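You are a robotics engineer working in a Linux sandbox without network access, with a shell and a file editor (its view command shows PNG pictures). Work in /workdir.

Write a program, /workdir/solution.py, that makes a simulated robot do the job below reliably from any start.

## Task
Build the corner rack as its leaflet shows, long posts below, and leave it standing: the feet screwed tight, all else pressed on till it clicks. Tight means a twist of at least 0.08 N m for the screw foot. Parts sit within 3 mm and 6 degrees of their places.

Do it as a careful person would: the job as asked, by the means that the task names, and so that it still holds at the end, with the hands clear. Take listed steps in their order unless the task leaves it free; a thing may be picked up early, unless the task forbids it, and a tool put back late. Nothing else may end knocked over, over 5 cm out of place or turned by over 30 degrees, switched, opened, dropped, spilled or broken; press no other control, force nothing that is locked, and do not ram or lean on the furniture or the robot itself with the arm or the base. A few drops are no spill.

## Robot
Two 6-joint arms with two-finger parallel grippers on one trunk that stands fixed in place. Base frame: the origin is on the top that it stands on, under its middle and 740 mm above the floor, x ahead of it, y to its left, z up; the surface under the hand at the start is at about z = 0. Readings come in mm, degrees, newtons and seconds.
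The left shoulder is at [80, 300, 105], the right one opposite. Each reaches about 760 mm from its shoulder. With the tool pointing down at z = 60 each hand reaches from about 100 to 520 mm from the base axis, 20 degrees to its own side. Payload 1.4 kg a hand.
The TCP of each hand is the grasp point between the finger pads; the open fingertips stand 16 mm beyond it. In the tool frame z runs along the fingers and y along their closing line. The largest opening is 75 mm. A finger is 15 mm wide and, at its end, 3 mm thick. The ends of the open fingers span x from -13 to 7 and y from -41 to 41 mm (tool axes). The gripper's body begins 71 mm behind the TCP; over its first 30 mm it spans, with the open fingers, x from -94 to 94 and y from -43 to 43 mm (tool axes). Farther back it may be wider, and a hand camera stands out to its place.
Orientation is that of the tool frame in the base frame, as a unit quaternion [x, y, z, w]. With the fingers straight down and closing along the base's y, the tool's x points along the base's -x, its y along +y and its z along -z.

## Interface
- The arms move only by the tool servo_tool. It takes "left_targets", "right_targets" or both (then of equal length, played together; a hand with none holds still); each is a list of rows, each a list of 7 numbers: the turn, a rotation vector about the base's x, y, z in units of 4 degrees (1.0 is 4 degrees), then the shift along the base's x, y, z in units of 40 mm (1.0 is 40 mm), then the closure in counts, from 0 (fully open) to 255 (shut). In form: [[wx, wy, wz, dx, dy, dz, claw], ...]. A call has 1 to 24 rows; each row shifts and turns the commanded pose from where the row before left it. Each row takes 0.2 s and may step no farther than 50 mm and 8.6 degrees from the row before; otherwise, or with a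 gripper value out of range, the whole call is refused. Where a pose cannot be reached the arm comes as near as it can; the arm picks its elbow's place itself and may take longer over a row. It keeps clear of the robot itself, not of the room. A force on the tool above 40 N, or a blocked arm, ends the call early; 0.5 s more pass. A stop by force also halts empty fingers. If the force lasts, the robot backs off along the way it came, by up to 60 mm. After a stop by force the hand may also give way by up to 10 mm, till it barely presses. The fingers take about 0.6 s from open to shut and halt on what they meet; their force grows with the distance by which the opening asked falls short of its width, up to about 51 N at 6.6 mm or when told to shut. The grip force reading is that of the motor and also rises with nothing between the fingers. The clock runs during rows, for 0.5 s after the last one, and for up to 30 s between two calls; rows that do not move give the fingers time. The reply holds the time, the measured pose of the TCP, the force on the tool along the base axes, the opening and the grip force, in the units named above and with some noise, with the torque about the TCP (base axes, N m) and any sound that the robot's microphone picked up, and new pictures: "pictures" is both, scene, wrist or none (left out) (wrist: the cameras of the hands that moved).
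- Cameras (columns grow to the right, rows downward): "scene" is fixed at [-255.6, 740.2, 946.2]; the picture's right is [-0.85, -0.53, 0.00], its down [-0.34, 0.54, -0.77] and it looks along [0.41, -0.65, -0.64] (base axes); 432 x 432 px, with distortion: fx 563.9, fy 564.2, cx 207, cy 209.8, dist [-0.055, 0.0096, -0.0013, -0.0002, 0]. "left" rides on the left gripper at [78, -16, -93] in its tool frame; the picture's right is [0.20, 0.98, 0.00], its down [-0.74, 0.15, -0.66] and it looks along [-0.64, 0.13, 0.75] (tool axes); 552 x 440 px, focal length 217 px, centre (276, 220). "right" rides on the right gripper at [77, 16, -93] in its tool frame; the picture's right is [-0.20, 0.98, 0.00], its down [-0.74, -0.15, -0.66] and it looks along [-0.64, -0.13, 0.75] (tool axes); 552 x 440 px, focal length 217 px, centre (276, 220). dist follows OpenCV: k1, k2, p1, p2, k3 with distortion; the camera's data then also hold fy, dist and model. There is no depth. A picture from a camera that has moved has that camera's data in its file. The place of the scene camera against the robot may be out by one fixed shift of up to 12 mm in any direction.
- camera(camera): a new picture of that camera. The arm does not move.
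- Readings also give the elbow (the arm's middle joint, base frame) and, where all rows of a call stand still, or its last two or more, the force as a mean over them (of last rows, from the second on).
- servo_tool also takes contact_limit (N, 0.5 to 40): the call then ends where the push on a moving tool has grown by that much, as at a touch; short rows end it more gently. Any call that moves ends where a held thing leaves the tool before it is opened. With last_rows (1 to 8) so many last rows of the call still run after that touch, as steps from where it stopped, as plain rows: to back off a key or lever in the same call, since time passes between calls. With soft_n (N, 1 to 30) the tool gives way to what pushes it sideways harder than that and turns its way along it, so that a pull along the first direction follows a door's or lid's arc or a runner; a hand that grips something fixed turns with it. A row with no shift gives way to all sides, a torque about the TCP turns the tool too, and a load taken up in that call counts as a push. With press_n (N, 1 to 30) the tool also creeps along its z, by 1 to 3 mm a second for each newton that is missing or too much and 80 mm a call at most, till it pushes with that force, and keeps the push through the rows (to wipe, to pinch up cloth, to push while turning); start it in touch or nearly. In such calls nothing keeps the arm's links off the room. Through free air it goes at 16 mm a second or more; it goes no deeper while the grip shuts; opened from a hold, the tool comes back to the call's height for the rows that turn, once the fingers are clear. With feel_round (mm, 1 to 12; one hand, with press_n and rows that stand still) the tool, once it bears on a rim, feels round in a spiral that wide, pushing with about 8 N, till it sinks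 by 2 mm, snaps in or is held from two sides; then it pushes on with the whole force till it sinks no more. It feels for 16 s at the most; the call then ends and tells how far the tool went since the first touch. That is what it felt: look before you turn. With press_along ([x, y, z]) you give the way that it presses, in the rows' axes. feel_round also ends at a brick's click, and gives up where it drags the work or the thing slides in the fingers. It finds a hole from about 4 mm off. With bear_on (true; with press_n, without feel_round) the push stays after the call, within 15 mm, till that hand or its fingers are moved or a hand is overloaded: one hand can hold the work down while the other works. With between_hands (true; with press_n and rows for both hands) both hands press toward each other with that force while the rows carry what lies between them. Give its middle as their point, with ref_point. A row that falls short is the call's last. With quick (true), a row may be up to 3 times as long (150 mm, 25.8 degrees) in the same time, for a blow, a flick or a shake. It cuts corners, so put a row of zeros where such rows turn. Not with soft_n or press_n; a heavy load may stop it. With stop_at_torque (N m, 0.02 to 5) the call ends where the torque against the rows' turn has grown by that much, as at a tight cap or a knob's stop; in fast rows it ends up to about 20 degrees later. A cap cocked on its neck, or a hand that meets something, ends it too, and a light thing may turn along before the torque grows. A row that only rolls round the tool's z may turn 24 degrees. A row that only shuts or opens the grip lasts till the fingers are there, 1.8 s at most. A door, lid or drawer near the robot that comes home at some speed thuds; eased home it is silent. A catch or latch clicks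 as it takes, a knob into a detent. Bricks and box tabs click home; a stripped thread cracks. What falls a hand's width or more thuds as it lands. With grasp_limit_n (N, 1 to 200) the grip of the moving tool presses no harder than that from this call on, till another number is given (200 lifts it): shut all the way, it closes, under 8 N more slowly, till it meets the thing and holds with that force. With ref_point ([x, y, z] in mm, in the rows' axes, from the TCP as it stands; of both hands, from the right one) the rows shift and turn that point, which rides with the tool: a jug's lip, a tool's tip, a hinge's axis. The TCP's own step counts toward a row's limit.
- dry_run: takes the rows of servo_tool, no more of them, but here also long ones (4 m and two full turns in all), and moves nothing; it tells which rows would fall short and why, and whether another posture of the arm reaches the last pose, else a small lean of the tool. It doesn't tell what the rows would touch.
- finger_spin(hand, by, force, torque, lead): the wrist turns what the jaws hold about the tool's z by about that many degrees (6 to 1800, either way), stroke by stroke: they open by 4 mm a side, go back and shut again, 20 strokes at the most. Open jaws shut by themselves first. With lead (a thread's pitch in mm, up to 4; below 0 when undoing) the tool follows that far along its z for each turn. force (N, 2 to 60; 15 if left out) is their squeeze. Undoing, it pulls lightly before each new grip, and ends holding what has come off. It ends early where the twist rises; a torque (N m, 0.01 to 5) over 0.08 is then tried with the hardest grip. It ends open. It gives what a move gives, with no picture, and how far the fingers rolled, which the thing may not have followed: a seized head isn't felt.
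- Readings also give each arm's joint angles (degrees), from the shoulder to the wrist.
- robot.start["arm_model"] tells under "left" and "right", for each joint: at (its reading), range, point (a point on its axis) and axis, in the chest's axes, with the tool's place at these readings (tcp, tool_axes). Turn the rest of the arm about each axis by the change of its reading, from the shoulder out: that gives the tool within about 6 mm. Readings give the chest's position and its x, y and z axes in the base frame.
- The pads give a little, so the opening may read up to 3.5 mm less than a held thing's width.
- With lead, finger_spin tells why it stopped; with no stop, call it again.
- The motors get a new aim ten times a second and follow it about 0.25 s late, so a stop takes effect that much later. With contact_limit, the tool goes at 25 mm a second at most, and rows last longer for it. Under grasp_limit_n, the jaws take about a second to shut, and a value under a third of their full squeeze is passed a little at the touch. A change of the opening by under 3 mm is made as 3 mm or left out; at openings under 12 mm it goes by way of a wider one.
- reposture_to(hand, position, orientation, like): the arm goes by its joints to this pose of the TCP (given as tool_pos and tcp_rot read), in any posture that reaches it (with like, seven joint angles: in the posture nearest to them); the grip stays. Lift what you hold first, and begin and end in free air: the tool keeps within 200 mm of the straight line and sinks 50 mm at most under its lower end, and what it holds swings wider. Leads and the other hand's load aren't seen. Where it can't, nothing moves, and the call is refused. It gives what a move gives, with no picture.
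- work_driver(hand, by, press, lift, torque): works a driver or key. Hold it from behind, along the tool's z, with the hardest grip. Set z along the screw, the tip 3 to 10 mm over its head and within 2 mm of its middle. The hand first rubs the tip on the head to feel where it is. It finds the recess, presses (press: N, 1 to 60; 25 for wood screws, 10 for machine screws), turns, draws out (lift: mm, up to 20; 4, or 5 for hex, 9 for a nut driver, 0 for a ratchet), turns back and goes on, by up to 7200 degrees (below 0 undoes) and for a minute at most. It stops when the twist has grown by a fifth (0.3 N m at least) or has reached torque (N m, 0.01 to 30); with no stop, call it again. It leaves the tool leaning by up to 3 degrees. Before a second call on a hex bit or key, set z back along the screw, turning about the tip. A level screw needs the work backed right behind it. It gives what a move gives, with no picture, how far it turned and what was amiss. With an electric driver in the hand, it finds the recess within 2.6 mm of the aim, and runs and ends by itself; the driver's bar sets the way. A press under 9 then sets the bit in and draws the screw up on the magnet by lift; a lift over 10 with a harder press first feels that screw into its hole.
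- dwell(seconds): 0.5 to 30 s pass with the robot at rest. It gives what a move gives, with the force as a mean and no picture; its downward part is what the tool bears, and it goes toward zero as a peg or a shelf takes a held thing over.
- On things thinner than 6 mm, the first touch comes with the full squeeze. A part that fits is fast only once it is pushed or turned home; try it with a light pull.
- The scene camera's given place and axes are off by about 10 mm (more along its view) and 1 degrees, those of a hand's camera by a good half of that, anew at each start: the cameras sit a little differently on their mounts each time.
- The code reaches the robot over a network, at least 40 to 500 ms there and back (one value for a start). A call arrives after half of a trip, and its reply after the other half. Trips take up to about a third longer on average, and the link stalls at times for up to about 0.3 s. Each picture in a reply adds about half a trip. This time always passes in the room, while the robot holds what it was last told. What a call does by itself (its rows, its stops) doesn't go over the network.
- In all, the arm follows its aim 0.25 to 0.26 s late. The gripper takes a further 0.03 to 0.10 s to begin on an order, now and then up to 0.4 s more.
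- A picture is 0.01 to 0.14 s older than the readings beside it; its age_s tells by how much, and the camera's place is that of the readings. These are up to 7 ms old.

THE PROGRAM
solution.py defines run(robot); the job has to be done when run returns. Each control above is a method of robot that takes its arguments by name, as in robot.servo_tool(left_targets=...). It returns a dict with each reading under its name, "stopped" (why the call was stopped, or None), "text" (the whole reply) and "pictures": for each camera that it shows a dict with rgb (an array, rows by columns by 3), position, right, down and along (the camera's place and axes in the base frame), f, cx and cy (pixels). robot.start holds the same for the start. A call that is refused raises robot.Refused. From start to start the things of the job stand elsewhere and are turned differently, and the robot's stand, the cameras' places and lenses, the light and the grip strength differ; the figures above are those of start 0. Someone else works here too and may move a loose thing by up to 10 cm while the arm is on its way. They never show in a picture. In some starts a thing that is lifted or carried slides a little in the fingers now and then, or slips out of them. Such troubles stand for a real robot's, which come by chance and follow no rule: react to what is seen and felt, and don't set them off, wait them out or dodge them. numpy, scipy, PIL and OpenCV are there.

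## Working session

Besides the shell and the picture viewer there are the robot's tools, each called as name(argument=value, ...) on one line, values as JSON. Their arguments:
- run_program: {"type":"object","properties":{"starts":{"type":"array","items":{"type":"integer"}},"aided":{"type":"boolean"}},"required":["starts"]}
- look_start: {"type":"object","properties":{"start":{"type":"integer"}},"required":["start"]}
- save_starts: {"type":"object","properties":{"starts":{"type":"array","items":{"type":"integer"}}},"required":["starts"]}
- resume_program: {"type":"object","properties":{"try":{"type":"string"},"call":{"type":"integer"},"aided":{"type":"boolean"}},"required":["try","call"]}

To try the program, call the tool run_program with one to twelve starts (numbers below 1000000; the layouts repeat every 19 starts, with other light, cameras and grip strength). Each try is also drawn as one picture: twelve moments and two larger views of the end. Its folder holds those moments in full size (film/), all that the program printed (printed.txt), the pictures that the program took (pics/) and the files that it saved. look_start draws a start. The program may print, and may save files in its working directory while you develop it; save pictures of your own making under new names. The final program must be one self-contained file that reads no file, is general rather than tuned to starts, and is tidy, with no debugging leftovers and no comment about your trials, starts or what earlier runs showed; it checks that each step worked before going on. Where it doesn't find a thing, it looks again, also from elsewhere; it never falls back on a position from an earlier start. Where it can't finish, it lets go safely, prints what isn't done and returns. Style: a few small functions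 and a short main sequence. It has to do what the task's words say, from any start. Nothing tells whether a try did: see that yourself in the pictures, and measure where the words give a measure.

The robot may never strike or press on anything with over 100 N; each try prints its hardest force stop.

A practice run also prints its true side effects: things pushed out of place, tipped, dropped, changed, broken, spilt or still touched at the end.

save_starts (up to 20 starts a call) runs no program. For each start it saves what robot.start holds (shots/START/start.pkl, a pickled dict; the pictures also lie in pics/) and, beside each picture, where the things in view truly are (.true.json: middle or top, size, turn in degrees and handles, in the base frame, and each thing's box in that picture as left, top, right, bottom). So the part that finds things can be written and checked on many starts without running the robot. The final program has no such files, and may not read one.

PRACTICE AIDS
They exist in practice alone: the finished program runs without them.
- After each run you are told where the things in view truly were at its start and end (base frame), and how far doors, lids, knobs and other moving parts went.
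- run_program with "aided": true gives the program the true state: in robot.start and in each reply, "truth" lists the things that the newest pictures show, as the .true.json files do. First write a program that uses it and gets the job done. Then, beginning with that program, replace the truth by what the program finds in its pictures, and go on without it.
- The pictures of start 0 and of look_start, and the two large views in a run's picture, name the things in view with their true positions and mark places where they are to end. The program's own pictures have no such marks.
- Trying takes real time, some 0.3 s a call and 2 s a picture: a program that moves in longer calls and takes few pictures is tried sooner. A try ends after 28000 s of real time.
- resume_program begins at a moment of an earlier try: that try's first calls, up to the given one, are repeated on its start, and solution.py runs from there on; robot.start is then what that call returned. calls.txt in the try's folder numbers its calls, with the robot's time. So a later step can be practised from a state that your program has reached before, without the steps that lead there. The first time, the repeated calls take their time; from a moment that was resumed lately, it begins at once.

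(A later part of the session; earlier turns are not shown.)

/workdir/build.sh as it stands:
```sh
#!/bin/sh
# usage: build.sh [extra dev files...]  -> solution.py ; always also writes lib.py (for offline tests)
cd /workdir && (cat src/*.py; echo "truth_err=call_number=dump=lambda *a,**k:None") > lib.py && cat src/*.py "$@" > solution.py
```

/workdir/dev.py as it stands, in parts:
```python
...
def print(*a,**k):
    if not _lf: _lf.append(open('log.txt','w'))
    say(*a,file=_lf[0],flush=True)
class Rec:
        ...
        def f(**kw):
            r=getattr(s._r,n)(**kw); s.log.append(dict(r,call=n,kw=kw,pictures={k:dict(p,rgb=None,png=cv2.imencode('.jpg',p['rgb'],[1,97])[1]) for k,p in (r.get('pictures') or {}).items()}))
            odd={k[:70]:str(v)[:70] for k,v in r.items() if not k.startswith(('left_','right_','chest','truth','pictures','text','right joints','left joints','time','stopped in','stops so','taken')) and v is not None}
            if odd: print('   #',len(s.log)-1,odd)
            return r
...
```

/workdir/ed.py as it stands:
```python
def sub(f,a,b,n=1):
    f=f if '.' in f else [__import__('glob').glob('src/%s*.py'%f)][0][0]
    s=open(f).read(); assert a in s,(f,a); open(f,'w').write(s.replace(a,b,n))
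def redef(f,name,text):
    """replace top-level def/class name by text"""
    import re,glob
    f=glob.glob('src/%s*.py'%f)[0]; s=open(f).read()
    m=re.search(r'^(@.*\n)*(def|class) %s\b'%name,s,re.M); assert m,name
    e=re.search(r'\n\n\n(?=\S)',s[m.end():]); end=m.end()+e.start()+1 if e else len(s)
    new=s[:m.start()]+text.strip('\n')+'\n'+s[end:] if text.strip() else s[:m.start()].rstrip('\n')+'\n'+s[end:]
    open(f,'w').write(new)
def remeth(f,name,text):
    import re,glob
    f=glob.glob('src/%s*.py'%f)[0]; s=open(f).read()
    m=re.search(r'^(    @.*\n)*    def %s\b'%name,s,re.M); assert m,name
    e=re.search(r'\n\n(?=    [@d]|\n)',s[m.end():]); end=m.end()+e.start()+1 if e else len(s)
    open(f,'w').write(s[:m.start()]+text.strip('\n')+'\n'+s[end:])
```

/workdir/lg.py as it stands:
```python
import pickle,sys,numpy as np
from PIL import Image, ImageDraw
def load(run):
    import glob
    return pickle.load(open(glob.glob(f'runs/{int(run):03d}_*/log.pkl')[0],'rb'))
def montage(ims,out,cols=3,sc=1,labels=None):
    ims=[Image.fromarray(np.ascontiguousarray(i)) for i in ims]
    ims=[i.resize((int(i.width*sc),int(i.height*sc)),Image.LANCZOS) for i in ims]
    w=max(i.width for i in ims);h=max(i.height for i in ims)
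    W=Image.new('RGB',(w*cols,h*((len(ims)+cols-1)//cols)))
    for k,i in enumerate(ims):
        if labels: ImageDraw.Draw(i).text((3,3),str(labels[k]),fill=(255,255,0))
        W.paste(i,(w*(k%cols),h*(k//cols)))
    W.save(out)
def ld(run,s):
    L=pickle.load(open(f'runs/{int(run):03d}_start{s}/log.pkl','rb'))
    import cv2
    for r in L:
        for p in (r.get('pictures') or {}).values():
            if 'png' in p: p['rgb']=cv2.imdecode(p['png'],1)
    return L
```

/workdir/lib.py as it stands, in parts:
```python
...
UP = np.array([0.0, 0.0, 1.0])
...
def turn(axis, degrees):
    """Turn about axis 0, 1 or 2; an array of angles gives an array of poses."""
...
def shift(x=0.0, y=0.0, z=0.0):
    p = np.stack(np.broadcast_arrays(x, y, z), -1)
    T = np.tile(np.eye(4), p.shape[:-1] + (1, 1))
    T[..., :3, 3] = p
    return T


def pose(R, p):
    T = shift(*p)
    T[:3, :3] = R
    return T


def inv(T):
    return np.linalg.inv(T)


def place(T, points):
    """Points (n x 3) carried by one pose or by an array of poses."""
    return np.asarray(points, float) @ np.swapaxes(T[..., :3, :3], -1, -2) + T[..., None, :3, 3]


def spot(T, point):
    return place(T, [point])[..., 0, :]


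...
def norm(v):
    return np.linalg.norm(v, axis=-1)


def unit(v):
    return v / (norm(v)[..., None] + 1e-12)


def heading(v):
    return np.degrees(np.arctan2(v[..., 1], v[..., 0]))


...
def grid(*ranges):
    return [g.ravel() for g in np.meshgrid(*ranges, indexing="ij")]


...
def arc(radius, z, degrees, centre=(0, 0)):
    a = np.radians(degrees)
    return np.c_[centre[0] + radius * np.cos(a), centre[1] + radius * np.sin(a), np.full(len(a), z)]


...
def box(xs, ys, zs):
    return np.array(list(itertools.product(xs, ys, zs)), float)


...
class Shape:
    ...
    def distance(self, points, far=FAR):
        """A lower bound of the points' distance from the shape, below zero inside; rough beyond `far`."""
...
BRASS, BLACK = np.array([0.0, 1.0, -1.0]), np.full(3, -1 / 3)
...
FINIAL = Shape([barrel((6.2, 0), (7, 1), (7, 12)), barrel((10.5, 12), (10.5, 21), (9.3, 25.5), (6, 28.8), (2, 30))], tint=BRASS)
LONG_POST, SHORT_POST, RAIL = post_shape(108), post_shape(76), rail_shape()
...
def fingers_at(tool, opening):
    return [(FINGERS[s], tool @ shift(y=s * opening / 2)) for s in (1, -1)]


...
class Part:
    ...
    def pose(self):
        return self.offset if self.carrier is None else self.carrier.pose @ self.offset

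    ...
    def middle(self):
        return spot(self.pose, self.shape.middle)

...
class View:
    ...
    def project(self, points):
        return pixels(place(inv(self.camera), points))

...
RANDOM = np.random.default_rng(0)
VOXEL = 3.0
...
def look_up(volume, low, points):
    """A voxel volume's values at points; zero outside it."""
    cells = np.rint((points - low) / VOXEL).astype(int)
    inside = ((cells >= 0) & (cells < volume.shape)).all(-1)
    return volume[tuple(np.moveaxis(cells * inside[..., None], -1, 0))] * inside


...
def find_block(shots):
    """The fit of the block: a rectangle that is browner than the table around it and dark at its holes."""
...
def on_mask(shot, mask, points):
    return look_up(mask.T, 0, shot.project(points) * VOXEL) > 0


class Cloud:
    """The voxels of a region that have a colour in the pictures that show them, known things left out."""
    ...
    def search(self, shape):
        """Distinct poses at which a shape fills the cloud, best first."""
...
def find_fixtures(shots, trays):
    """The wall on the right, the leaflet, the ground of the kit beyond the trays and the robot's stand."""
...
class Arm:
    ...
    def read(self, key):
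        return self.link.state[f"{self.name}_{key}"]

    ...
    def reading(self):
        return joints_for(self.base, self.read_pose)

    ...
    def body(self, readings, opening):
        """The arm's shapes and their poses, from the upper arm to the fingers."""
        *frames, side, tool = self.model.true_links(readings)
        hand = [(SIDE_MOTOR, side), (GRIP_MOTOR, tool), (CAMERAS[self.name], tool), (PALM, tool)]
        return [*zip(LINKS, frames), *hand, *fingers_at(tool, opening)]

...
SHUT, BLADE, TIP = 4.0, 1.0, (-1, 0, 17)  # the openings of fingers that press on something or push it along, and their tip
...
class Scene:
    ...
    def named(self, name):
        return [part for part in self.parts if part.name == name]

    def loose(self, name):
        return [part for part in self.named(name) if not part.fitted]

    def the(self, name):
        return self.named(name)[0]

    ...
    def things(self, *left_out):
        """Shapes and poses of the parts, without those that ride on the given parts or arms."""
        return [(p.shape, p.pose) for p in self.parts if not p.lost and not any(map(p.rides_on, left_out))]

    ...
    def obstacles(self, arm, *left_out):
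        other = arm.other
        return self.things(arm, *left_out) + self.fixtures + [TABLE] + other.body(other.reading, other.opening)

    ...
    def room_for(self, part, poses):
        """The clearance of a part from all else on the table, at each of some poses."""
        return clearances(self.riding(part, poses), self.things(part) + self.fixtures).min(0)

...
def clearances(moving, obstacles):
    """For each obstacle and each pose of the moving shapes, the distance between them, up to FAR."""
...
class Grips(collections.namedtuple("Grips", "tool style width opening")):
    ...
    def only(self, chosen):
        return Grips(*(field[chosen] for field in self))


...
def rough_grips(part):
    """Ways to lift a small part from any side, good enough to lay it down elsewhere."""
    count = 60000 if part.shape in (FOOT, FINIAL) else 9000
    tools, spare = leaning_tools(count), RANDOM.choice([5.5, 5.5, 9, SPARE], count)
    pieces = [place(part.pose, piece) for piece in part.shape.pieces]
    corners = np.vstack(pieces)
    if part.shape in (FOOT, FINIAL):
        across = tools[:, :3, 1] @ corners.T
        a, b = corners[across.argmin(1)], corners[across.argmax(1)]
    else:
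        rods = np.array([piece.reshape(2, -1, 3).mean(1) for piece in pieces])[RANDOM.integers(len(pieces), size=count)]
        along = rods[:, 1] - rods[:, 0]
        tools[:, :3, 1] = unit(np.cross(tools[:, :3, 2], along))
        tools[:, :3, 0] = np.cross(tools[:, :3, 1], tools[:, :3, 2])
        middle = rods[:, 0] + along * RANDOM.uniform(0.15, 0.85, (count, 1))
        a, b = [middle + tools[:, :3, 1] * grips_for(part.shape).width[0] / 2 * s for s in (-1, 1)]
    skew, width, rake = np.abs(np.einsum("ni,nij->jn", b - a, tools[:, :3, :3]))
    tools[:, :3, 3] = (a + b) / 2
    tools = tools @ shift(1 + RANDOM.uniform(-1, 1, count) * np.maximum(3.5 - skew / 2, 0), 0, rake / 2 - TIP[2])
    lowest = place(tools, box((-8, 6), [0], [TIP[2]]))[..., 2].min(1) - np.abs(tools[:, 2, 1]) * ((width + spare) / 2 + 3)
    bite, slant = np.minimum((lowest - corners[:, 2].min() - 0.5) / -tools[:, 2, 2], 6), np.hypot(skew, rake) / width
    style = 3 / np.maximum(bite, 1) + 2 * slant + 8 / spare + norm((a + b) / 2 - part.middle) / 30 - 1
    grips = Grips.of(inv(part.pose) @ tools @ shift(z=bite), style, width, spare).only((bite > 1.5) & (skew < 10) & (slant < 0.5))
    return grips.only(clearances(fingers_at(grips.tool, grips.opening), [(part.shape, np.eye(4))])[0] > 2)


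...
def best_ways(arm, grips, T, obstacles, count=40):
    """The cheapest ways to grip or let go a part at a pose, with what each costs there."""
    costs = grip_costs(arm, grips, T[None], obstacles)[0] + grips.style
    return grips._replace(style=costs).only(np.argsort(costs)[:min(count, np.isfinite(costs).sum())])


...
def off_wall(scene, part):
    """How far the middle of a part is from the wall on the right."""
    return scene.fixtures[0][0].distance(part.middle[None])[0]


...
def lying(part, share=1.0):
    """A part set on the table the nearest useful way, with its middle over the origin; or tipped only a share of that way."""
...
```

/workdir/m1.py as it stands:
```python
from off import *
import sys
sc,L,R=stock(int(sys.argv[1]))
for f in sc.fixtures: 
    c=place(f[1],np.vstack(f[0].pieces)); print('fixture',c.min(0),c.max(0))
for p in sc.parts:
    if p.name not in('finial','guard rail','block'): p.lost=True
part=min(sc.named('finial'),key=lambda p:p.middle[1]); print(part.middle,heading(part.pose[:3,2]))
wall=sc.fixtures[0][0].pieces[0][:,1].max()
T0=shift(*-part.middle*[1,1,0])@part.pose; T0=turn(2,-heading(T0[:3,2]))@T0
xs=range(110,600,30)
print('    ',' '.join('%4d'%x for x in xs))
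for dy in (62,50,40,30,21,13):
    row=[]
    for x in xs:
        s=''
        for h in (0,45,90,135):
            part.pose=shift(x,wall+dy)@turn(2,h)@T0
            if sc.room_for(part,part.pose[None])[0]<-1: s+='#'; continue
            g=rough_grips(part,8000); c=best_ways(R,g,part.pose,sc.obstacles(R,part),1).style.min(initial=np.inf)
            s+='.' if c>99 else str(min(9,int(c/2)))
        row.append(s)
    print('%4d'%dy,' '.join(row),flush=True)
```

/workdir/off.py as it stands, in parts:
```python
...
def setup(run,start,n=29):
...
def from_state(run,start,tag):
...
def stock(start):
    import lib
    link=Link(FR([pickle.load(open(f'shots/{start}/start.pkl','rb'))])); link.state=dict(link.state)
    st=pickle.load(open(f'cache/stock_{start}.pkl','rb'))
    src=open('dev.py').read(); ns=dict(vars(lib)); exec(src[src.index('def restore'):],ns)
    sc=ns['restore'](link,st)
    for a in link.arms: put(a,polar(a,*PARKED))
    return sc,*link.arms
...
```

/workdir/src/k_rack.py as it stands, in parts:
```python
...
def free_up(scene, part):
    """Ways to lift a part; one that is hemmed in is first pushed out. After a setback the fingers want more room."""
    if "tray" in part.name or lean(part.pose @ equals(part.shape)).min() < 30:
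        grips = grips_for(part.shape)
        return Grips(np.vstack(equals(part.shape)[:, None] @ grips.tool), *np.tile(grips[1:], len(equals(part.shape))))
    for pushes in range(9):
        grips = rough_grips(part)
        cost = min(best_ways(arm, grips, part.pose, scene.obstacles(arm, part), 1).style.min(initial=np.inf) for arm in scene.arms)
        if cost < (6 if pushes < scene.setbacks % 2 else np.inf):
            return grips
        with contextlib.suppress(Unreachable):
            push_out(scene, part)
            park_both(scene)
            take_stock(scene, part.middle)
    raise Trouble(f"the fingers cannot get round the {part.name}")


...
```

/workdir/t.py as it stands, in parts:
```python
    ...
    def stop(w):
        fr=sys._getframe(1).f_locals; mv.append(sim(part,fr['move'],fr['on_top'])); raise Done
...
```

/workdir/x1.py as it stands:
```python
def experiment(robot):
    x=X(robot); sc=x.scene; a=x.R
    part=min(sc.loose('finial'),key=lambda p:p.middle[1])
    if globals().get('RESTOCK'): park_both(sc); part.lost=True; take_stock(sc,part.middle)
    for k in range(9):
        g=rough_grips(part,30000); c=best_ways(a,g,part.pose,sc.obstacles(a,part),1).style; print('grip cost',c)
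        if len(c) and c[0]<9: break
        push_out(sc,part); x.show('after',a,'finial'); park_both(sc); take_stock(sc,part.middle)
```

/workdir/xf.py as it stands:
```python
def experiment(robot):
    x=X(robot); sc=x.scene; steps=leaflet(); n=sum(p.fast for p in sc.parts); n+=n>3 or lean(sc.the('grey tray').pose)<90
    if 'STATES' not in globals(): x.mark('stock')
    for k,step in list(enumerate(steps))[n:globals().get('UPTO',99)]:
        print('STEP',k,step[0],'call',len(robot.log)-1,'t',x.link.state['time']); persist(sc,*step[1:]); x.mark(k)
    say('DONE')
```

```bash
cd /workdir && cat > m9.py <<'E'
from off import *
import sys
run,start,tag,k0=int(sys.argv[1]),int(sys.argv[2]),sys.argv[3],int(sys.argv[4])
sc,arms,L=from_state(run,start,tag); link=arms[0].link; A,B=arms
for k in range(k0-7,k0+2):
    r=L[k]
    if 'left_tool_pos' not in r: continue
    link.state=r
    bl=[(s,T[None]) for s,T in A.body(A.reading,A.opening)]; br=B.body(B.reading,B.opening)
    cl=min((float(clearances([m],br).min()),i) for i,m in enumerate(bl))
    tr=[(t['centre'],t['yaw'],t['tilt']) for t in r.get('truth') or [] if 'grey' in t['name']]
    print(k,[(x[0],len(v)) for x,v in r['kw'].items() if 'targets' in x],'Ltip',spot(A.pose,TIP),'F',np.array(A.read('ft_force')),'w',A.opening,'q',A.reading[3:],'| R',B.pose[:3,3],'F',np.array(B.read('ft_force')),'apart',round(cl[0]),tr)
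print(L[k0]['text'][:400])
E
python3 m9.py 38 59 1 303;python3 m9.py 38 60 1 298; python3 m9.py 38 69 1 367
```

```text
296 [('r', 24)] Ltip [ 326.7 -120.6   30.8] F [-1.1  1.9  9.9] w 4.1 q [ 16.  -16.7  66.1] | R [ 431.8 -194.5   81.6] F [-6.  -3.9 -2.3] apart 20 [([354.0, -138.0, 15.0], -51.0, 180)]
298 [('r', 4)] Ltip [ 326.7 -120.6   30.9] F [-0.6  0.5 10.6] w 4.1 q [ 16.  -16.7  66.1] | R [ 432.9 -190.6   76.4] F [-2.  -1.5  0. ] apart 21 [([354.0, -138.0, 15.0], -51.0, 180)]
299 [('r', 3)] Ltip [ 326.7 -120.6   30.9] F [-0.3  0.9  9.9] w 4.1 q [ 16.  -16.7  66.1] | R [ 435.4 -189.5   73.1] F [-0.2  0.2  0.8] apart 22 [([354.0, -138.0, 15.0], -51.0, 180)]
300 [('r', 3)] Ltip [ 326.7 -120.6   30.9] F [0.  1.3 9.7] w 4.1 q [ 16.  -16.7  66.1] | R [ 433.2 -190.7   69.9] F [ 0.3 -0.2  1. ] apart 22 [([354.0, -138.0, 15.0], -51.0, 180)]
301 [('r', 3)] Ltip [ 326.7 -120.6   30.9] F [-0.8  0.8  9.9] w 4.1 q [ 16.  -16.7  66.1] | R [ 432.5 -190.6   66.6] F [1.1 0.  0.9] apart 21 [([354.0, -138.0, 15.0], -51.0, 180)]
302 [('r', 3)] Ltip [ 326.7 -120.6   30.9] F [0.7 0.1 9.7] w 4.1 q [ 16.  -16.7  66.1] | R [ 433.1 -190.6   64.8] F [0.1 0.3 1.6] apart 19 [([354.0, -138.0, 15.0], -51.0, 180)]
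303 [('r', 3)] Ltip [ 330.3 -123.    36.7] F [ 0.8 -0.3  0.3] w 4.8 q [ 15.3 -17.7  66.3] | R [ 434.4 -191.5   63.6] F [-0.2  0.1  0.7] apart 16 [([355.0, -137.0, 16.0], -51.0, 180)]
304 [('l', 2)] Ltip [ 329.9 -123.1   36.2] F [ 0.4 -0.2  0.2] w 4.8 q [ 15.3 -17.5  66.3] | R [ 434.4 -191.5   63.6] F [-0.8  0.1 -0.5] apart 16 [([355.0, -137.0, 16.0], -51.0, 180)]
time: 654.2
left_tool_pos: [322.8, -117.7, 49.1]
left_tcp_rot: [0.847, 0.407, 0.141, 0.312]
left_ft_force: [0.8, -0.3, 0.3]
left_ft_torque: [-0.08, -0.06, -0.01]
left_gripper_width: 4.8
left_grip_force: 0.0
left_joint angles: [68.2, 26.8, 0.0, 101.4, 15.3, 107.7, -66.3]
left_elbow: [111.9, 171.0, 341.2]
right_tool_pos: [432.5, -195.7, 61.9]
right_tcp_rot: [0.861, -0.509, -0.004, 0.009]
right_ft_fo
291 [('r', 2)] Ltip [328.8 -68.   30.2] F [ 0.   0.5 10.7] w 3.6 q [  5.2  29.  -59.3] | R [ 293.7 -190.    74.3] F [ 0.2 -0.4 -1.6] apart 25 [([321.0, -99.0, 15.0], -124.0, 180)]
292 [('r', 3)] Ltip [328.8 -68.1  30.2] F [-1.  -0.1 11.9] w 3.6 q [  5.2  29.  -59.4] | R [ 296.5 -188.7   73.2] F [0.8 0.1 0.4] apart 25 [([321.0, -99.0, 15.0], -124.0, 180)]
293 [('r', 3)] Ltip [328.8 -68.1  30.2] F [ 0.9  0.6 10.8] w 3.6 q [  5.2  29.  -59.4] | R [ 295.2 -190.2   70.3] F [0.9 1.6 0.3] apart 25 [([321.0, -99.0, 15.0], -124.0, 180)]
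294 [('r', 2)] Ltip [328.8 -68.1  30.2] F [-0.6  0.5 10.7] w 3.6 q [  5.2  29.  -59.4] | R [ 293.4 -191.    69.8] F [-0.8  0.3 -0.6] apart 25 [([321.0, -99.0, 15.0], -124.0, 180)]
295 [('r', 2)] Ltip [328.8 -68.1  30.2] F [ 0.2  0.3 10.7] w 3.6 q [  5.2  29.  -59.4] | R [ 294.1 -190.6   70.5] F [-2.4 -0.8 -0.6] apart 25 [([321.0, -99.0, 15.0], -124.0, 180)]
296 [('r', 3)] Ltip [328.8 -68.1  30.2] F [ 0.5  1.1 10.1] w 3.6 q [  5.2  29.  -59.4] | R [ 296.3 -188.9   68.3] F [-3.9 -2.6  0.1] apart 25 [([321.0, -99.0, 15.0], -124.0, 180)]
297 [('r', 3)] Ltip [328.8 -68.1  30.2] F [-0.1  0.8 10.1] w 3.6 q [  5.2  29.  -59.4] | R [ 295.2 -189.1   66.1] F [ 1.6 -1.2  1. ] apart 25 [([321.0, -99.0, 15.0], -124.0, 180)]
298 [('r', 3)] Ltip [329.  -71.4  35.5] F [-0.6  0.2 -0.2] w 4.2 q [  4.   30.  -59.6] | R [ 293.4 -192.9   64.1] F [-0.8 -1.2 -0.4] apart 25 [([321.0, -99.0, 15.0], -124.0, 180)]
299 [('l', 2)] Ltip [329.6 -70.8  34.8] F [0.  0.1 0. ] w 4.2 q [  4.3  29.7 -59.7] | R [ 293.4 -192.8   64.1] F [-0.5  0.5 -0.6] apart 25 [([321.0, -99.0, 15.0], -124.0, 180)]
time: 632.0
left_tool_pos: [331.5, -58.6, 43.5]
left_tcp_rot: [-0.087, 0.911, -0.403, 0.028]
left_ft_force: [-0.6, 0.2, -0.2]
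left_ft_torque: [-0.07, -0.01, -0.04]
left_gripper_width: 4.2
left_grip_force: 0.0
left_joint angles: [37.9, 21.4, 0.0, 115.7, 4.0, 60.0, 59.7]
left_elbow: [151.8, 229.1, 351.1]
right_tool_pos: [293.3, -190.6, 65.7]
right_tcp_rot: [0.903, -0.43, 0.017, 0.002]
right_ft_force
360 [('r', 2)] Ltip [410.6 -33.2  31. ] F [ 0.8 -0.7 11.2] w 4.4 q [  7.2  27.  -59.7] | R [ 344.  -140.7   68.2] F [-2.1 -1.4 -1.4] apart 12 [([394.0, -60.0, 15.0], -138.0, 180)]
361 [('r', 2)] Ltip [410.6 -33.2  31. ] F [ 1.  -0.3  9.5] w 4.4 q [  7.2  27.  -59.7] | R [ 344.6 -140.4   69. ] F [ 0.2  0.1 -1.9] apart 12 [([394.0, -60.0, 15.0], -138.0, 180)]
362 [('r', 2)] Ltip [410.6 -33.2  31. ] F [ 0.7 -0.3 11.2] w 4.4 q [  7.2  27.  -59.7] | R [ 345.8 -139.5   70.4] F [1.1 0.9 0.2] apart 13 [([394.0, -60.0, 15.0], -138.0, 180)]
363 [('r', 2)] Ltip [410.6 -33.2  31. ] F [ 0.3  0.6 11.4] w 4.4 q [  7.2  27.  -59.7] | R [ 344.7 -139.9   70.5] F [ 0.2  1.2 -0.8] apart 13 [([394.0, -60.0, 15.0], -138.0, 180)]
364 [('r', 4)] Ltip [410.6 -33.2  31. ] F [ 2.   0.3 10.5] w 4.4 q [  7.2  27.  -59.7] | R [ 345.9 -139.7   69.4] F [0.9 0.7 1.1] apart 13 [([394.0, -60.0, 15.0], -138.0, 180)]
365 [('r', 3)] Ltip [410.6 -33.2  31. ] F [ 1.1 -0.5 10.3] w 4.4 q [  7.2  27.  -59.7] | R [ 345.6 -140.3   66.2] F [0.  1.6 0.6] apart 14 [([394.0, -60.0, 15.0], -138.0, 180)]
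366 [('r', 3)] Ltip [410.6 -33.2  31. ] F [ 1.3 -1.3 10.4] w 4.4 q [  7.2  27.  -59.7] | R [ 345.9 -139.9   64.7] F [0.1 0.3 2. ] apart 14 [([394.0, -60.0, 15.0], -138.0, 180)]
367 [('r', 3)] Ltip [412.  -36.   36.4] F [ 0.   0.1 -0.1] w 5.1 q [  6.  28. -60.] | R [ 344.8 -141.3   63.7] F [-0.4 -0.7 -0.7] apart 13 [([394.0, -60.0, 15.0], -139.0, 180)]
368 [('l', 2)] Ltip [411.9 -35.6  35.3] F [0.7 0.5 0.2] w 5.1 q [  6.   27.7 -60. ] | R [ 344.7 -141.2   63.8] F [-0.5 -0.6 -1.1] apart 13 [([394.0, -60.0, 15.0], -139.0, 180)]
time: 805.7
left_tool_pos: [411.6, -24.0, 40.6]
left_tcp_rot: [-0.165, 0.902, -0.391, 0.072]
left_ft_force: [0.0, 0.1, -0.1]
left_ft_torque: [-0.07, -0.03, -0.01]
left_gripper_width: 5.1
left_grip_force: 0.1
left_joint angles: [29.1, 26.4, 0.0, 108.4, 5.9, 61.9, 60.0]
left_elbow: [180.0, 233.0, 341.1]
right_tool_pos: [341.9, -132.1, 65.6]
right_tcp_rot: [0.921, -0.388, 0.007, -0.028]
right_ft_forc
```

```bash
cd /workdir; ./build.sh dev.py state.py x1.py
```

```text
(no output)
```

resume_program(try="038_start71", call=812, aided=true)

```text
start 71: the program ran to its end; ended at 1603 s after 0 calls; force stops 0; side effects: none; picture: runs/042_start71/film.png
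truly, at the start (base frame, mm): grey corner tray middle [339.0, -160.0, 15.0], turned 88.0 degrees; screw foot middle [186.0, -360.0, 23.0], turned -91.0 degrees; screw foot middle [185.0, -416.0, 23.0], turned -91.0 degrees; screw foot middle [184.0, -472.0, 23.0], turned -91.0 degrees; long post middle [354.0, -363.0, 59.0], turned -91.0 degrees; long post middle [353.0, -419.0, 59.0], turned -91.0 degrees; long post middle [352.0, -475.0, 59.0], turned -91.0 degrees; pink corner tray middle [170.0, 66.0, 15.0], turned 175.0 degrees; short post middle [298.0, -362.0, 43.0], turned -91.0 degrees; short post middle [297.0, -418.0, 43.0], turned -91.0 degrees; short post middle [296.0, -474.0, 43.0], turned -91.0 degrees; white corner tray middle [437.0, 81.0, 15.0], turned -89.0 degrees; post finial middle [385.0, -302.0, 11.0], turned 103.0 degrees; post finial middle [285.0, -539.0, 11.0], turned 172.0 degrees; post finial middle [469.0, -184.0, 11.0], turned 156.0 degrees; guard rail middle [404.0, -420.0, 30.0], turned -91.0 degrees
truly, at the end (base frame, mm): grey corner tray middle [421.0, -138.0, 31.0], turned -91.0 degrees; screw foot middle [396.0, -47.0, 14.0], turned 31.0 degrees; screw foot middle [392.0, -227.0, 14.0], turned 125.0 degrees; long post middle [392.0, -227.0, 86.0], turned -106.0 degrees; long post middle [396.0, -47.0, 86.0], turned -17.0 degrees; pink corner tray middle [421.0, -138.0, 141.0], turned -91.0 degrees; short post middle [485.0, -139.0, 181.0], turned -32.0 degrees; short post middle [392.0, -227.0, 180.0], turned -61.0 degrees; white corner tray middle [421.0, -138.0, 220.0], turned -91.0 degrees; post finial middle [392.0, -228.0, 239.0], turned -155.0 degrees; post finial middle [285.0, -539.0, 11.0], turned 172.0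 degrees; post finial middle [485.0, -139.0, 239.0], turned 64.0 degrees; guard rail middle [404.0, -420.0, 30.0], turned -91.0 degrees; drawer knob middle [380.0, 270.0, 20.0], turned -90.0 degrees; little drawer middle [270.0, 264.0, 19.0], turned -180.0 degrees; little drawer middle [270.0, 386.0, 19.0], turned -180.0 degrees
EXC TypeError('rough_grips() takes 1 positional argument but 2 were given') []
calls 1 real 0 MB 97
```

```bash
cd /workdir && sed -i 's/rough_grips(part,30000)/rough_grips(part)/; s/range(9)/range(12)/' x1.py; sed -i 's/rough_grips(part,8000)/rough_grips(part)/' m1.py; ./build.sh dev.py state.py x1.py
```

```text
(no output)
```

resume_program(try="038_start71", call=812, aided=true)

```text
start 71: the program ran to its end; ended at 2581 s after 482 calls; force stops 0; side effects: none; picture: runs/043_start71/film.png
truly, at the start (base frame, mm): grey corner tray middle [339.0, -160.0, 15.0], turned 88.0 degrees; screw foot middle [186.0, -360.0, 23.0], turned -91.0 degrees; screw foot middle [185.0, -416.0, 23.0], turned -91.0 degrees; screw foot middle [184.0, -472.0, 23.0], turned -91.0 degrees; long post middle [354.0, -363.0, 59.0], turned -91.0 degrees; long post middle [353.0, -419.0, 59.0], turned -91.0 degrees; long post middle [352.0, -475.0, 59.0], turned -91.0 degrees; pink corner tray middle [170.0, 66.0, 15.0], turned 175.0 degrees; short post middle [298.0, -362.0, 43.0], turned -91.0 degrees; short post middle [297.0, -418.0, 43.0], turned -91.0 degrees; short post middle [296.0, -474.0, 43.0], turned -91.0 degrees; white corner tray middle [437.0, 81.0, 15.0], turned -89.0 degrees; post finial middle [385.0, -302.0, 11.0], turned 103.0 degrees; post finial middle [285.0, -539.0, 11.0], turned 172.0 degrees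; post finial middle [469.0, -184.0, 11.0], turned 156.0 degrees; guard rail middle [404.0, -420.0, 30.0], turned -91.0 degrees
truly, at the end (base frame, mm): grey corner tray middle [421.0, -138.0, 31.0], turned -91.0 degrees; screw foot middle [396.0, -47.0, 14.0], turned 31.0 degrees; screw foot middle [392.0, -227.0, 14.0], turned 125.0 degrees; long post middle [392.0, -227.0, 86.0], turned -106.0 degrees; long post middle [396.0, -47.0, 86.0], turned -17.0 degrees; pink corner tray middle [421.0, -138.0, 141.0], turned -91.0 degrees; short post middle [485.0, -139.0, 181.0], turned -32.0 degrees; short post middle [392.0, -227.0, 180.0], turned -61.0 degrees; white corner tray middle [421.0, -138.0, 220.0], turned -91.0 degrees; post finial middle [392.0, -228.0, 239.0], turned -155.0 degrees; post finial middle [419.0, -513.0, 10.0], turned 89.0 degrees; post finial middle [485.0, -139.0, 239.0], turned 64.0 degrees; guard rail middle [404.0, -419.0, 29.0], turned -91.0 degrees; drawer knob middle [380.0, 270.0, 20.0], turned -90.0 degrees; little drawer middle [270.0, 264.0, 19.0], turned -180.0 degrees; little drawer middle [270.0, 386.0, 19.0], turned -180.0 degrees
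calls 483 real 495 MB 592
```

```bash
cd /workdir && grep -v "seek\|pushed\|measure" runs/043_start71/log.txt | sed 's/after.*\] / /; s/392,-228,239[^ ]* //; s/485,-139,239.*//' | cut -c1-170
```

```text
grip cost []
   push out finial [ 283.2 -536.9   10.4] -12 True [ 0.2  1.  -0. ] [ 2.4 -6.9 14.7] [ 0.3 -0.6 -0.8] 6
      rolled [ 1.9  1.   0.8 -2.4  5.  -6.1] [1.4, 0.1, 2.9]
10  287,-529,10/80/90 
grip cost []
   push out finial [ 286.6 -529.8   10.4] -11 True [ 0.2  1.  -0. ] [ 2.5 -8.8 15. ] [ 0.4 -0.6 -0.7] 7
      rolled [  2.1   3.7  -0.6 -14.8   2.8 -12.7] [-0.3, -3.0, 0.0]
45  296,-516,10/-128/90 
grip cost []
   push out finial [ 294.4 -516.1   10.4] -42 False [ 32.  -14.2   0. ] [-25.8  -0.5  -0.7] [ 0.2 -0.4 -0.9] 11
88  317,-515,10/-111/90 
grip cost []
   push out finial [ 317.3 -516.7   10.4] -21 False [33.6 -9.6  0. ] [-27.8  -3.9   0.5] [ 0.4 -0.4 -0.8] 11
131  329,-514,10/-73/90 
grip cost []
   push out finial [ 327.5 -514.7   10.4] 17 False [34.7  4.9  0. ] [-28.   -9.3  -0.2] [ 0.2 -0.4 -0.9] 11
171  347,-514,10/-77/90 
grip cost []
   push out finial [ 345.9 -513.7   10.4] 12 False [34.7  4.9  0. ] [-22.3 -10.9   1.2] [ 0.4 -0.4 -0.8] 11
212  372,-514,10/-102/90 
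grip cost []
   push out finial [ 371.5 -514.1   10.4] -14 False [34.7 -4.9  0. ] [-27.6  -4.7  -1.5] [ 0.2 -0.3 -0.9] 11
253  384,-514,10/101/90 
grip cost []
   push out finial [ 382.7 -514.8   10.4] 13 False [34.7  4.9  0. ] [-22.7 -16.4   0.1] [ 0.5 -0.4 -0.8] 11
297  399,-514,10/101/90 
grip cost []
   push out finial [ 398.8 -513.9   10.4] 10 False [19.8  2.8  0. ] [-26.8  -9.3  -0.8] [ 0.5 -0.3 -0.8] 8
335  415,-515,10/98/90 
grip cost []
   push out finial [ 415.1 -517.    10.4] 10 False [-14.4 -13.9   0. ] [29.7  9.7 -1.6] [-0.  -0.3 -1. ] 8
376  404,-517,10/81/90 
grip cost []
   push out finial [ 403.4 -518.5   10.4] -9 False [34.7 -4.9  0. ] [-29.4  -9.   -0.9] [ 0.4 -0.4 -0.8] 11
418  405,-516,10/79/90 
grip cost []
   push out finial [ 403.8 -517.    10.4] -12 False [19.8 -2.8  0. ] [-22.3  -1.6   0.9] [ 0.5 -0.3 -0.8] 8
458  419,-513,10/89/90 
```

```bash
cd /workdir && cat > m1.py <<'E'
from off import *
import sys
sc,(L,R),_=from_state(int(sys.argv[1]),int(sys.argv[2]),sys.argv[3])
part=min(sc.loose('finial'),key=lambda p:p.middle[1]); print(part.middle,heading(part.pose[:3,2]))
wall=sc.fixtures[0][0].pieces[0][:,1].max(); b=sc.the('block'); print('wall',wall,'block',place(b.pose,box((-142,142),(-84,84),[0]))[:,:2].round().tolist())
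T0=shift(*-part.middle*[1,1,0])@part.pose; T0=turn(2,-heading(T0[:3,2]))@T0
H=(0,30,60,90,120,150,180,210,240,270,300,330); G={}
for h in H:
    part.pose=turn(2,h)@T0; G[h]=rough_grips(part); G[h]=G[h].only(spot(part.pose@G[h].tool,(0,0,-100))[:,1]>0)
xs=eval(sys.argv[4])
print('    ',' '.join('%12d'%x for x in xs))
for dy in (38,32,27,23,20,17,14):
    row=[]
    for x in xs:
        s=''
        for h in H:
            part.pose=shift(x,wall+dy)@turn(2,h)@T0
            if sc.room_for(part,part.pose[None])[0]<-1: s+='#'; continue
            g=G[h]; ob=sc.obstacles(R,part); g=g.only(clearances([(s_,T) for s_,T in fingers_at(part.pose@g.tool,g.opening)],[sc.fixtures[0],(b.shape,b.pose)]).min(0)>0.2)
            c=best_ways(R,g,part.pose,ob,1).style.min(initial=np.inf) if len(g.style) else np.inf
            s+='.' if c>99 else str(min(9,int(c/2)))
        row.append(s)
    print('%4d'%dy,' '.join(row),flush=True)
E
time OMP_NUM_THREADS=1 python3 m1.py 38 71 13 "(130,200,290,400,430,450)"
```

```text
[ 283.2 -536.9   10.4] -12.253255396015872
wall -548.0 block [[146.0, -500.0], [148.0, -332.0], [430.0, -504.0], [432.0, -336.0]]
              130          200          290          400          430          450
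  38 222222222222 .#####.##### ############ ############ ############ 222222222222
  32 223332222322 ............ ........###. ..###...###. ..####...##. 223233223233
  27 23443223.433 ............ ............ ............ ............ 223434234343
  23 33...333...3 ............ ............ ............ ............ 233.44234..4
  20 3....434...4 ............ ............ ............ ............ 334.5.3344.5
  17 3......4.... ............ ............ ............ ............ 334...4545..
  14 ..###....... ..###....... ..###....... ..###....... ..###....... ..###.......
real	5m18.790s
user	4m54.559s
sys	0m24.075s
```

```bash
cd /workdir && cat > e6.py <<'E'
from ed import *
redef('h_sk','ways_out','''
def ground_map(scene, arm, part, cell=4, reach=80):
    """Around a part: how pinched the fingers are at each spot, a toll for passing it, and the tolls from there to open ground."""
    spots = part.middle + np.stack(grid(*[np.arange(-reach, reach + 1) * cell] * 2, [0]), 1).reshape(2 * reach + 1, -1, 3)
    away, pinch = norm(spots - arm.base), 0
    cramp = np.maximum(np.abs(away - 340) - 190, 0) ** 2 + np.maximum(100 - spots[..., 0], 0) ** 2
    for shape, T in scene.things(part) + scene.fixtures:
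        room, tall = shape.distance(place(inv(T), spots), 100), shape.half[2] > 100
        cramp += np.maximum((50 if tall else 35) - room, 0) ** 2 + 5000 * np.maximum(7 - room, 0)
        pinch += np.maximum((19 if tall else 16) - room, 0)
    toll, left = 1 + cramp * away / 30000, np.where(cramp > 0, 1e6, 0)
    for _ in range(120):
        left = np.minimum(left, minimum_filter(left, 3) + toll)
    return [lambda moves, m=m: map_coordinates(m, np.moveaxis(moves[..., :2] / cell + reach, -1, 0), order=1) for m in (pinch, toll, left)]


def ways_out(scene, arm, part):
    """Moves of a lying part toward open ground within an arm's reach, best first, each with whether to roll it by its top."""
    pinch, toll, left = ground_map(scene, arm, part)
    toward, length = grid(np.arange(0, 360, 8), [20, 35, 70][:2 if off_wall(scene, part) < 40 else 3])
    ahead, across, along = arc(1, 0, toward), unit(np.cross(part.pose[:3, 2], UP)), np.linspace(0, length, 16).T[..., None]
    rolling = np.tanh(4 * ahead @ across)[:, None]  # it sets off across its axis
    paths = ahead[:, None] * along + (rolling * across - np.abs(rolling) * ahead)[:, None] * np.minimum(along, 15)
    gain = left(paths[:, 0]) - left(paths[:, -1])
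    gain -= (toll(paths).mean(1) * length / 8 + 2) * RANDOM.uniform(1, 1.2 + scene.setbacks / 3, len(length))
    ways = [(ahead[k] * length[k], False) for k in np.argsort(-gain) if gain[k] > -30 - left(paths[k, :1])]
    back, here, forth = pinch(np.outer([-10, 0, 10], across))
    roll = [(across if forth < back else -across, True)] * (part.shape is not RAIL)
    return roll + ways if here - min(back, forth) > 3 + RANDOM.uniform(0, 2 * scene.setbacks) else ways + roll
''')
E
python3 e6.py; ./build.sh dev.py state.py x1.py
```

```text
(no output)
```

resume_program(try="038_start71", call=812, aided=true)

```text
start 71: the program ran to its end; ended at 2301 s after 342 calls; force stops 0; side effects: none; picture: runs/044_start71/film.png
truly, at the start (base frame, mm): grey corner tray middle [339.0, -160.0, 15.0], turned 88.0 degrees; screw foot middle [186.0, -360.0, 23.0], turned -91.0 degrees; screw foot middle [185.0, -416.0, 23.0], turned -91.0 degrees; screw foot middle [184.0, -472.0, 23.0], turned -91.0 degrees; long post middle [354.0, -363.0, 59.0], turned -91.0 degrees; long post middle [353.0, -419.0, 59.0], turned -91.0 degrees; long post middle [352.0, -475.0, 59.0], turned -91.0 degrees; pink corner tray middle [170.0, 66.0, 15.0], turned 175.0 degrees; short post middle [298.0, -362.0, 43.0], turned -91.0 degrees; short post middle [297.0, -418.0, 43.0], turned -91.0 degrees; short post middle [296.0, -474.0, 43.0], turned -91.0 degrees; white corner tray middle [437.0, 81.0, 15.0], turned -89.0 degrees; post finial middle [385.0, -302.0, 11.0], turned 103.0 degrees; post finial middle [285.0, -539.0, 11.0], turned 172.0 degrees; post finial middle [469.0, -184.0, 11.0], turned 156.0 degrees; guard rail middle [404.0, -420.0, 30.0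], turned -91.0 degrees
truly, at the end (base frame, mm): grey corner tray middle [421.0, -138.0, 31.0], turned -91.0 degrees; screw foot middle [396.0, -47.0, 14.0], turned 31.0 degrees; screw foot middle [392.0, -227.0, 14.0], turned 125.0 degrees; long post middle [392.0, -227.0, 86.0], turned -106.0 degrees; long post middle [396.0, -47.0, 86.0], turned -17.0 degrees; pink corner tray middle [421.0, -138.0, 141.0], turned -91.0 degrees; short post middle [485.0, -139.0, 181.0], turned -32.0 degrees; short post middle [392.0, -227.0, 180.0], turned -61.0 degrees; white corner tray middle [421.0, -138.0, 220.0], turned -91.0 degrees; post finial middle [392.0, -228.0, 239.0], turned -155.0 degrees; post finial middle [129.0, -514.0, 10.0], turned 80.0 degrees; post finial middle [485.0, -139.0, 239.0], turned 64.0 degrees; guard rail middle [404.0, -420.0, 30.0], turned -91.0 degrees; drawer knob middle [380.0, 270.0, 20.0], turned -90.0 degrees; little drawer middle [270.0, 264.0, 19.0], turned -180.0 degrees; little drawer middle [270.0, 386.0, 19.0], turned -180.0 degrees
calls 343 real 348 MB 585
```

```bash
cd /workdir && grep -v "seek\|pushed\|measure" runs/044_start71/log.txt | sed 's/after.*\] / /; s/392,-228,239[^ ]* //; s/485,-139,239.*//' | cut -c1-170
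```

```text
grip cost []
   push out finial [ 283.2 -536.9   10.4] -12 True [ 0.2  1.  -0. ] [ 3.1 -7.  14.3] [ 0.2 -0.6 -0.8] 6
      rolled [  2.2   1.9  -0.2  -8.1   2.4 -11.8] [0.5, -1.6, 1.0]
12  288,-520,11/76/90 
grip cost []
   push out finial [ 288.3 -520.8   10.4] -14 False [-34.2   7.3   0. ] [25.7 -8.2  1.8] [ 0.5 -0.5 -0.8] 11
55  281,-536,10/84/90 
grip cost []
   push out finial [ 279.8 -536.9   10.4] -7 True [ 0.1  1.  -0. ] [ 2.5 -6.4 13.2] [ 0.2 -0.5 -0.9] 6
      rolled [ 1.5  1.1  0.  -3.8  2.8 -5.3] [2.1, -0.4, 5.3]
88  282,-528,11/86/90 
grip cost []
   push out finial [ 283.6 -529.6   10.4] -3 False [-34.9   2.4   0. ] [27.1 -7.  -1.7] [ 0.3 -0.5 -0.8] 11
130  247,-514,11/-96/90 
grip cost []
   push out finial [ 243.8 -513.4   10.4] -8 True [-0.1 -1.   0. ] [ 1.7  2.7 12.3] [ 0.1 -0.4 -0.9] 7
      rolled [ 1.2 -0.1  0.   0.5  4.2 -3.3] [-0.2, 0.5, 2.6]
161  245,-526,10/85/90 
grip cost []
   push out finial [ 245.6 -526.3   10.4] -4 False [-34.9   2.4   0. ] [26.2 -8.  -0.4] [ 0.1 -0.6 -0.8] 11
202  205,-515,10/77/90 
grip cost []
   push out finial [ 205.5 -515.5   10.4] -15 False [-34.2   7.3   0. ] [ 26.4 -12.5  -3.2] [ 0.  -0.4 -0.9] 11
243  169,-510,10/90/90 
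grip cost []
   push out finial [ 168.9 -511.    10.4] 1 True [ 0. -1.  0.] [-1.6  1.1 13.5] [-0.2 -0.5 -0.8] 7
      rolled [ 0.6 -0.7 -0.3  1.4  1.7 -5.4] [-2.8, 1.8, 4.1]
275  169,-523,10/91/90 
grip cost []
   push out finial [ 168.8 -522.8   10.4] 1 False [-34.9   2.4   0. ] [26.2 -7.2 -2.1] [ 0.1 -0.4 -0.9] 11
319  129,-514,10/80/90 
grip cost [5.]
```

```bash
cd /workdir && sed -i 's/for pushes in range(9):/for pushes in range(16):/' src/k_rack.py && grep -n "class View" -A62 src/c_vision.py && sed -n 1,72p src/d_find.py
```

```text
20:class View:
21-    """What a hand's camera sees at given joint readings."""
22-
23-    def __init__(self, arm, reading):
24-        self.arm, self.reading, self.opening = arm, reading, arm.opening
25-        self.locate()
26-
27-    def locate(self):
28-        self.tool = self.arm.model.true_pose(self.reading)
29-        self.camera = self.tool @ self.arm.model.mount
30-
31-    def project(self, points):
32-        return pixels(place(inv(self.camera), points))
33-
34-    def on_level(self, at, z):
35-        """Where the rays through these pixels meet the level z."""
36-        rays = np.c_[(at - CENTRE) / FOCAL, np.ones(len(at))] @ self.camera[:3, :3].T
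37-        return self.camera[:3, 3] + rays * ((z - self.camera[2, 3]) / np.minimum(rays[:, 2], -1e-3))[:, None]
38-
39-    def sees(self, points, blockers=(), slack=1.5):
40-        """Which points are in the picture and hidden neither by the hand nor by a (shape, pose) blocker."""
41-        local = place(inv(self.camera), points)
42-        seen = (local[:, 2] > 20) & (np.abs(pixels(local) - CENTRE) < SIZE / 2 - 4).all(1)
43-        hand = fingers_at(self.tool, self.opening) + [(PALM, self.tool)]
44-        for shape, T in hand + list(blockers):
45-            seen[seen] = ~shape.hides(spot(inv(T), self.camera[:3, 3]), place(inv(T), points[seen]), slack)
46-        return seen
47-
48-
49-class Shot(View):
50-    """A picture from a hand's camera."""
51-
52-    def __init__(self, arm, rgb):
53-        super().__init__(arm, arm.reading)
54-        self.k = call_number()  # DEV
55-        self.rgb, self.tones = rgb, np.log(cv2.GaussianBlur(rgb.astype("f4"), (0, 0), 0.5) + 12)
56-
57-
58-def sharp_edges(shot, shape, T, blockers):
59-    """The visible edge points of a shape (in its frame) and their normals in the picture."""
60-    edges = shape.edges[shot.sees(place(T, shape.edges[:, :3]), [(shape, T), *blockers])]
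61-    along = unit(shot.project(place(T, edges[:, :3] + 0.1 * edges[:, 3:])) - shot.project(place(T, edges[:, :3])))
62-    return edges[:, :3], along[:, ::-1] * [-1, 1]
63-
64-
65-def outline(shot, shape, T, blockers):
66-    """The visible points of a shape's outline (in its frame) and their outward normals in the picture."""
67-    points, normals, view = [], [], inv(shot.camera) @ T
68-    for piece in shape.pieces:
69-        at = np.clip(pixels(place(view, piece)), -600, 1200)
70-        loop = cv2.convexHull(at.astype("f4"), returnPoints=False).ravel()
71-        loop = np.r_[loop, loop[0]]
72-        sides = np.diff(at[loop], axis=0)
73-        run = np.r_[0, np.cumsum(norm(sides))]
74-        stops = np.arange(1, run[-1], 2.0)
75-        points.append(np.stack([np.interp(stops, run, axis) for axis in piece[loop].T], 1))
76-        normals.append(unit(sides[np.searchsorted(run, stops) - 1])[:, ::-1] * [1, -1])
77-    points, normals = np.vstack(points), np.vstack(normals)
78-    beyond = place(inv(view), 3 * (place(view, points) + np.c_[normals, np.zeros(len(points))]))
79-    seen = ~shape.hides(inv(view)[:3, 3], beyond) & shot.sees(place(T, points), blockers)
80-    return points[seen], normals[seen]
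81-
82-


# ---------------------------------------------------------------- finding the block and the small parts

RANDOM = np.random.default_rng(0)
VOXEL = 3.0
FLAT, STANDING, ANY_WAY = [0.2, 0.2, 4, 5, 5, 0.3], [4, 4, 4, 3, 3, 0.3], [6, 6, 6, 4, 4, 4]


def top_view(shots, xs, ys, z):
    """Tones against the table's on a level, as the median of the pictures that show each point."""
    points = np.stack(grid(xs, ys, [z]), 1)
    tones = np.ma.masked_all((len(shots), len(points), 3))
    for layer, shot in zip(tones, shots):
        seen = shot.sees(points)
        layer[seen] = sample(shot.tones, shot.project(points[seen])) - shot.arm.table_tone
    return np.ma.median(tones, axis=0).filled(0).reshape(len(xs), len(ys), 3)


def look_up(volume, low, points):
    """A voxel volume's values at points; zero outside it."""
    cells = np.rint((points - low) / VOXEL).astype(int)
    inside = ((cells >= 0) & (cells < volume.shape)).all(-1)
    return volume[tuple(np.moveaxis(cells * inside[..., None], -1, 0))] * inside


def climb(score, poses, freedom, keep=120):
    """Improves the best of many poses by random steps. Returns them best first, with their scores."""
    poses = poses[np.argsort(-np.concatenate([score(chunk) for chunk in np.array_split(poses, 20)]))[:keep]]
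    for size in np.geomspace(8, 1, 14):
        steps = RANDOM.normal(size=(16 * len(poses), 6)) * freedom * size
        steps[:len(poses)] = 0
        tried = np.tile(poses, (16, 1, 1))
        tried[:, :3, :3] = Rotation.from_rotvec(steps[:, :3], degrees=True).as_matrix() @ tried[:, :3, :3]
        tried[:, :3, 3] += steps[:, 3:]
        scores = score(tried).reshape(16, -1)
        poses = tried.reshape(16, -1, 4, 4)[scores.argmax(0), np.arange(len(poses))]
    order = np.argsort(-scores.max(0))
    return poses[order], scores.max(0)[order]


def find_block(shots):
    """The fit of the block: a rectangle that is browner than the table around it and dark at its holes."""
    low = np.array([40.0, -660, 0])
    tones = top_view(shots, np.arange(low[0], 660, VOXEL), np.arange(low[1], 100, VOXEL), BLOCK_TOP)[:, :, None]
    brown, dark = np.clip(tones @ [0.75, -1, 0], 0, 0.25), np.clip(gaussian_filter(tones @ BLACK, 1.5), 0.3, 1)
    inner, outer = [BLOCK.edges[:320:3, :3] * [1 + d / 142, 1 + d / 84, 0] for d in (-7, 9)]
    holes = np.stack(grid(list(BLOCK_ROWS.values()), BLOCK_COLUMNS, [0]), 1)

    def score(poses):
        contrast = look_up(brown, low, place(poses, inner)) - look_up(brown, low, place(poses, outer))
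        return contrast.mean(-1) + 0.3 * look_up(dark, low, place(poses, holes)).mean(-1)

    x, y, yaw = grid(np.arange(180, 520, 12), np.arange(-540, -100, 12), np.arange(0, 360, 6))
    best = climb(score, shift(x, y) @ turn(2, yaw), [0, 0, 0.4, 1, 1, 0])[0][0]
    return Fit(BLOCK, best, best_views(shots, BLOCK, best, (), 6), FLAT, spans=(6, 5, 4, 3, 2, 1.5))


def tinted(shot, tint):
    """The pixels of a part's colour, with its highlights filled in."""
    mask = (shot.tones - shot.arm.table_tone) @ tint > (0.22 if tint is BRASS else 0.6)
    return cv2.erode(cv2.dilate(mask.astype("u1"), np.ones((7, 7))), np.ones((5, 5)))


def silhouette(shot, shape, T):
    """The pixels that a shape covers, and a few more around."""
    mask = np.zeros(SIZE[::-1], "u1")
    for piece in shape.pieces:
        cv2.fillConvexPoly(mask, cv2.convexHull(np.clip(shot.project(place(T, piece)), -3000, 3000).astype("i4")), 1)
    return cv2.dilate(mask, np.ones((11, 11)))
```

```bash
cd /workdir && cat > e7.py <<'E'
from ed import *
sub('d','tones = np.ma.masked_all((len(shots), len(points), 3))','tones = np.ma.masked_all((len(shots), len(points), 3), "f4")')
sub('d','return np.ma.median(tones, axis=0).filled(0).reshape(len(xs), len(ys), 3)','return np.vstack([np.ma.median(row, axis=0).filled(0) for row in np.array_split(tones, 10, 1)]).reshape(len(xs), len(ys), 3)')
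sub('d','    return look_up(mask.T, 0, shot.project(points) * VOXEL) > 0','    return np.concatenate([look_up(mask.T, 0, shot.project(chunk) * VOXEL) > 0 for chunk in np.array_split(points, 20)])')
sub('g','across = tools[:, :3, 1] @ corners.T','across = tools[:, :3, 1].astype("f4") @ corners.T.astype("f4")')
E
python3 e7.py; ./build.sh dev.py xf.py; cat > m10.py <<'E'
from off import *
import resource,tracemalloc
mb=lambda:resource.getrusage(0).ru_maxrss//1024
sc,L,R=stock(14); print('base',mb())
tracemalloc.start()
def t(name,f):
    tracemalloc.reset_peak(); t0=time.time(); r=f(); print(name,tracemalloc.get_traced_memory()[1]>>20,'MB %.1fs'%(time.time()-t0)); return r
p=sc.named('finial')[0]
g=t('rough',lambda:rough_grips(p)); print(len(g.style)); t('best',lambda:best_ways(R,g,p.pose,sc.obstacles(R,p),1))
t('ways',lambda:ways_out(sc,R,p))
r=sc.the('guard rail'); r.pose=shift(300,-200)@lying(r); g=t('rough rail',lambda:rough_grips(r)); print(len(g.style))
tracemalloc.stop()
Lg,arms,S,shots,trays=setup(9,14); tracemalloc.start(); shots=S[0]+S[1]
t('fix',lambda:find_fixtures(shots,trays)); t('block',lambda:find_block(S[1]))
c=t('cloud',lambda:Cloud(shots,BRASS,(80,-590,1),(610,260,62),sc.things())); t('search',lambda:c.search(FINIAL)); t('search',lambda:c.search(RAIL))
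E
OMP_NUM_THREADS=1 python3 m10.py
```

```text
base 101
rough 381 MB 5.9s
21752
best 90 MB 7.0s
ways 11 MB 0.1s
rough rail 79 MB 1.3s
2183
fix 69 MB 1.9s
block 40 MB 1.9s
cloud 157 MB 8.5s
search 38 MB 0.3s
search 38 MB 1.8s
```

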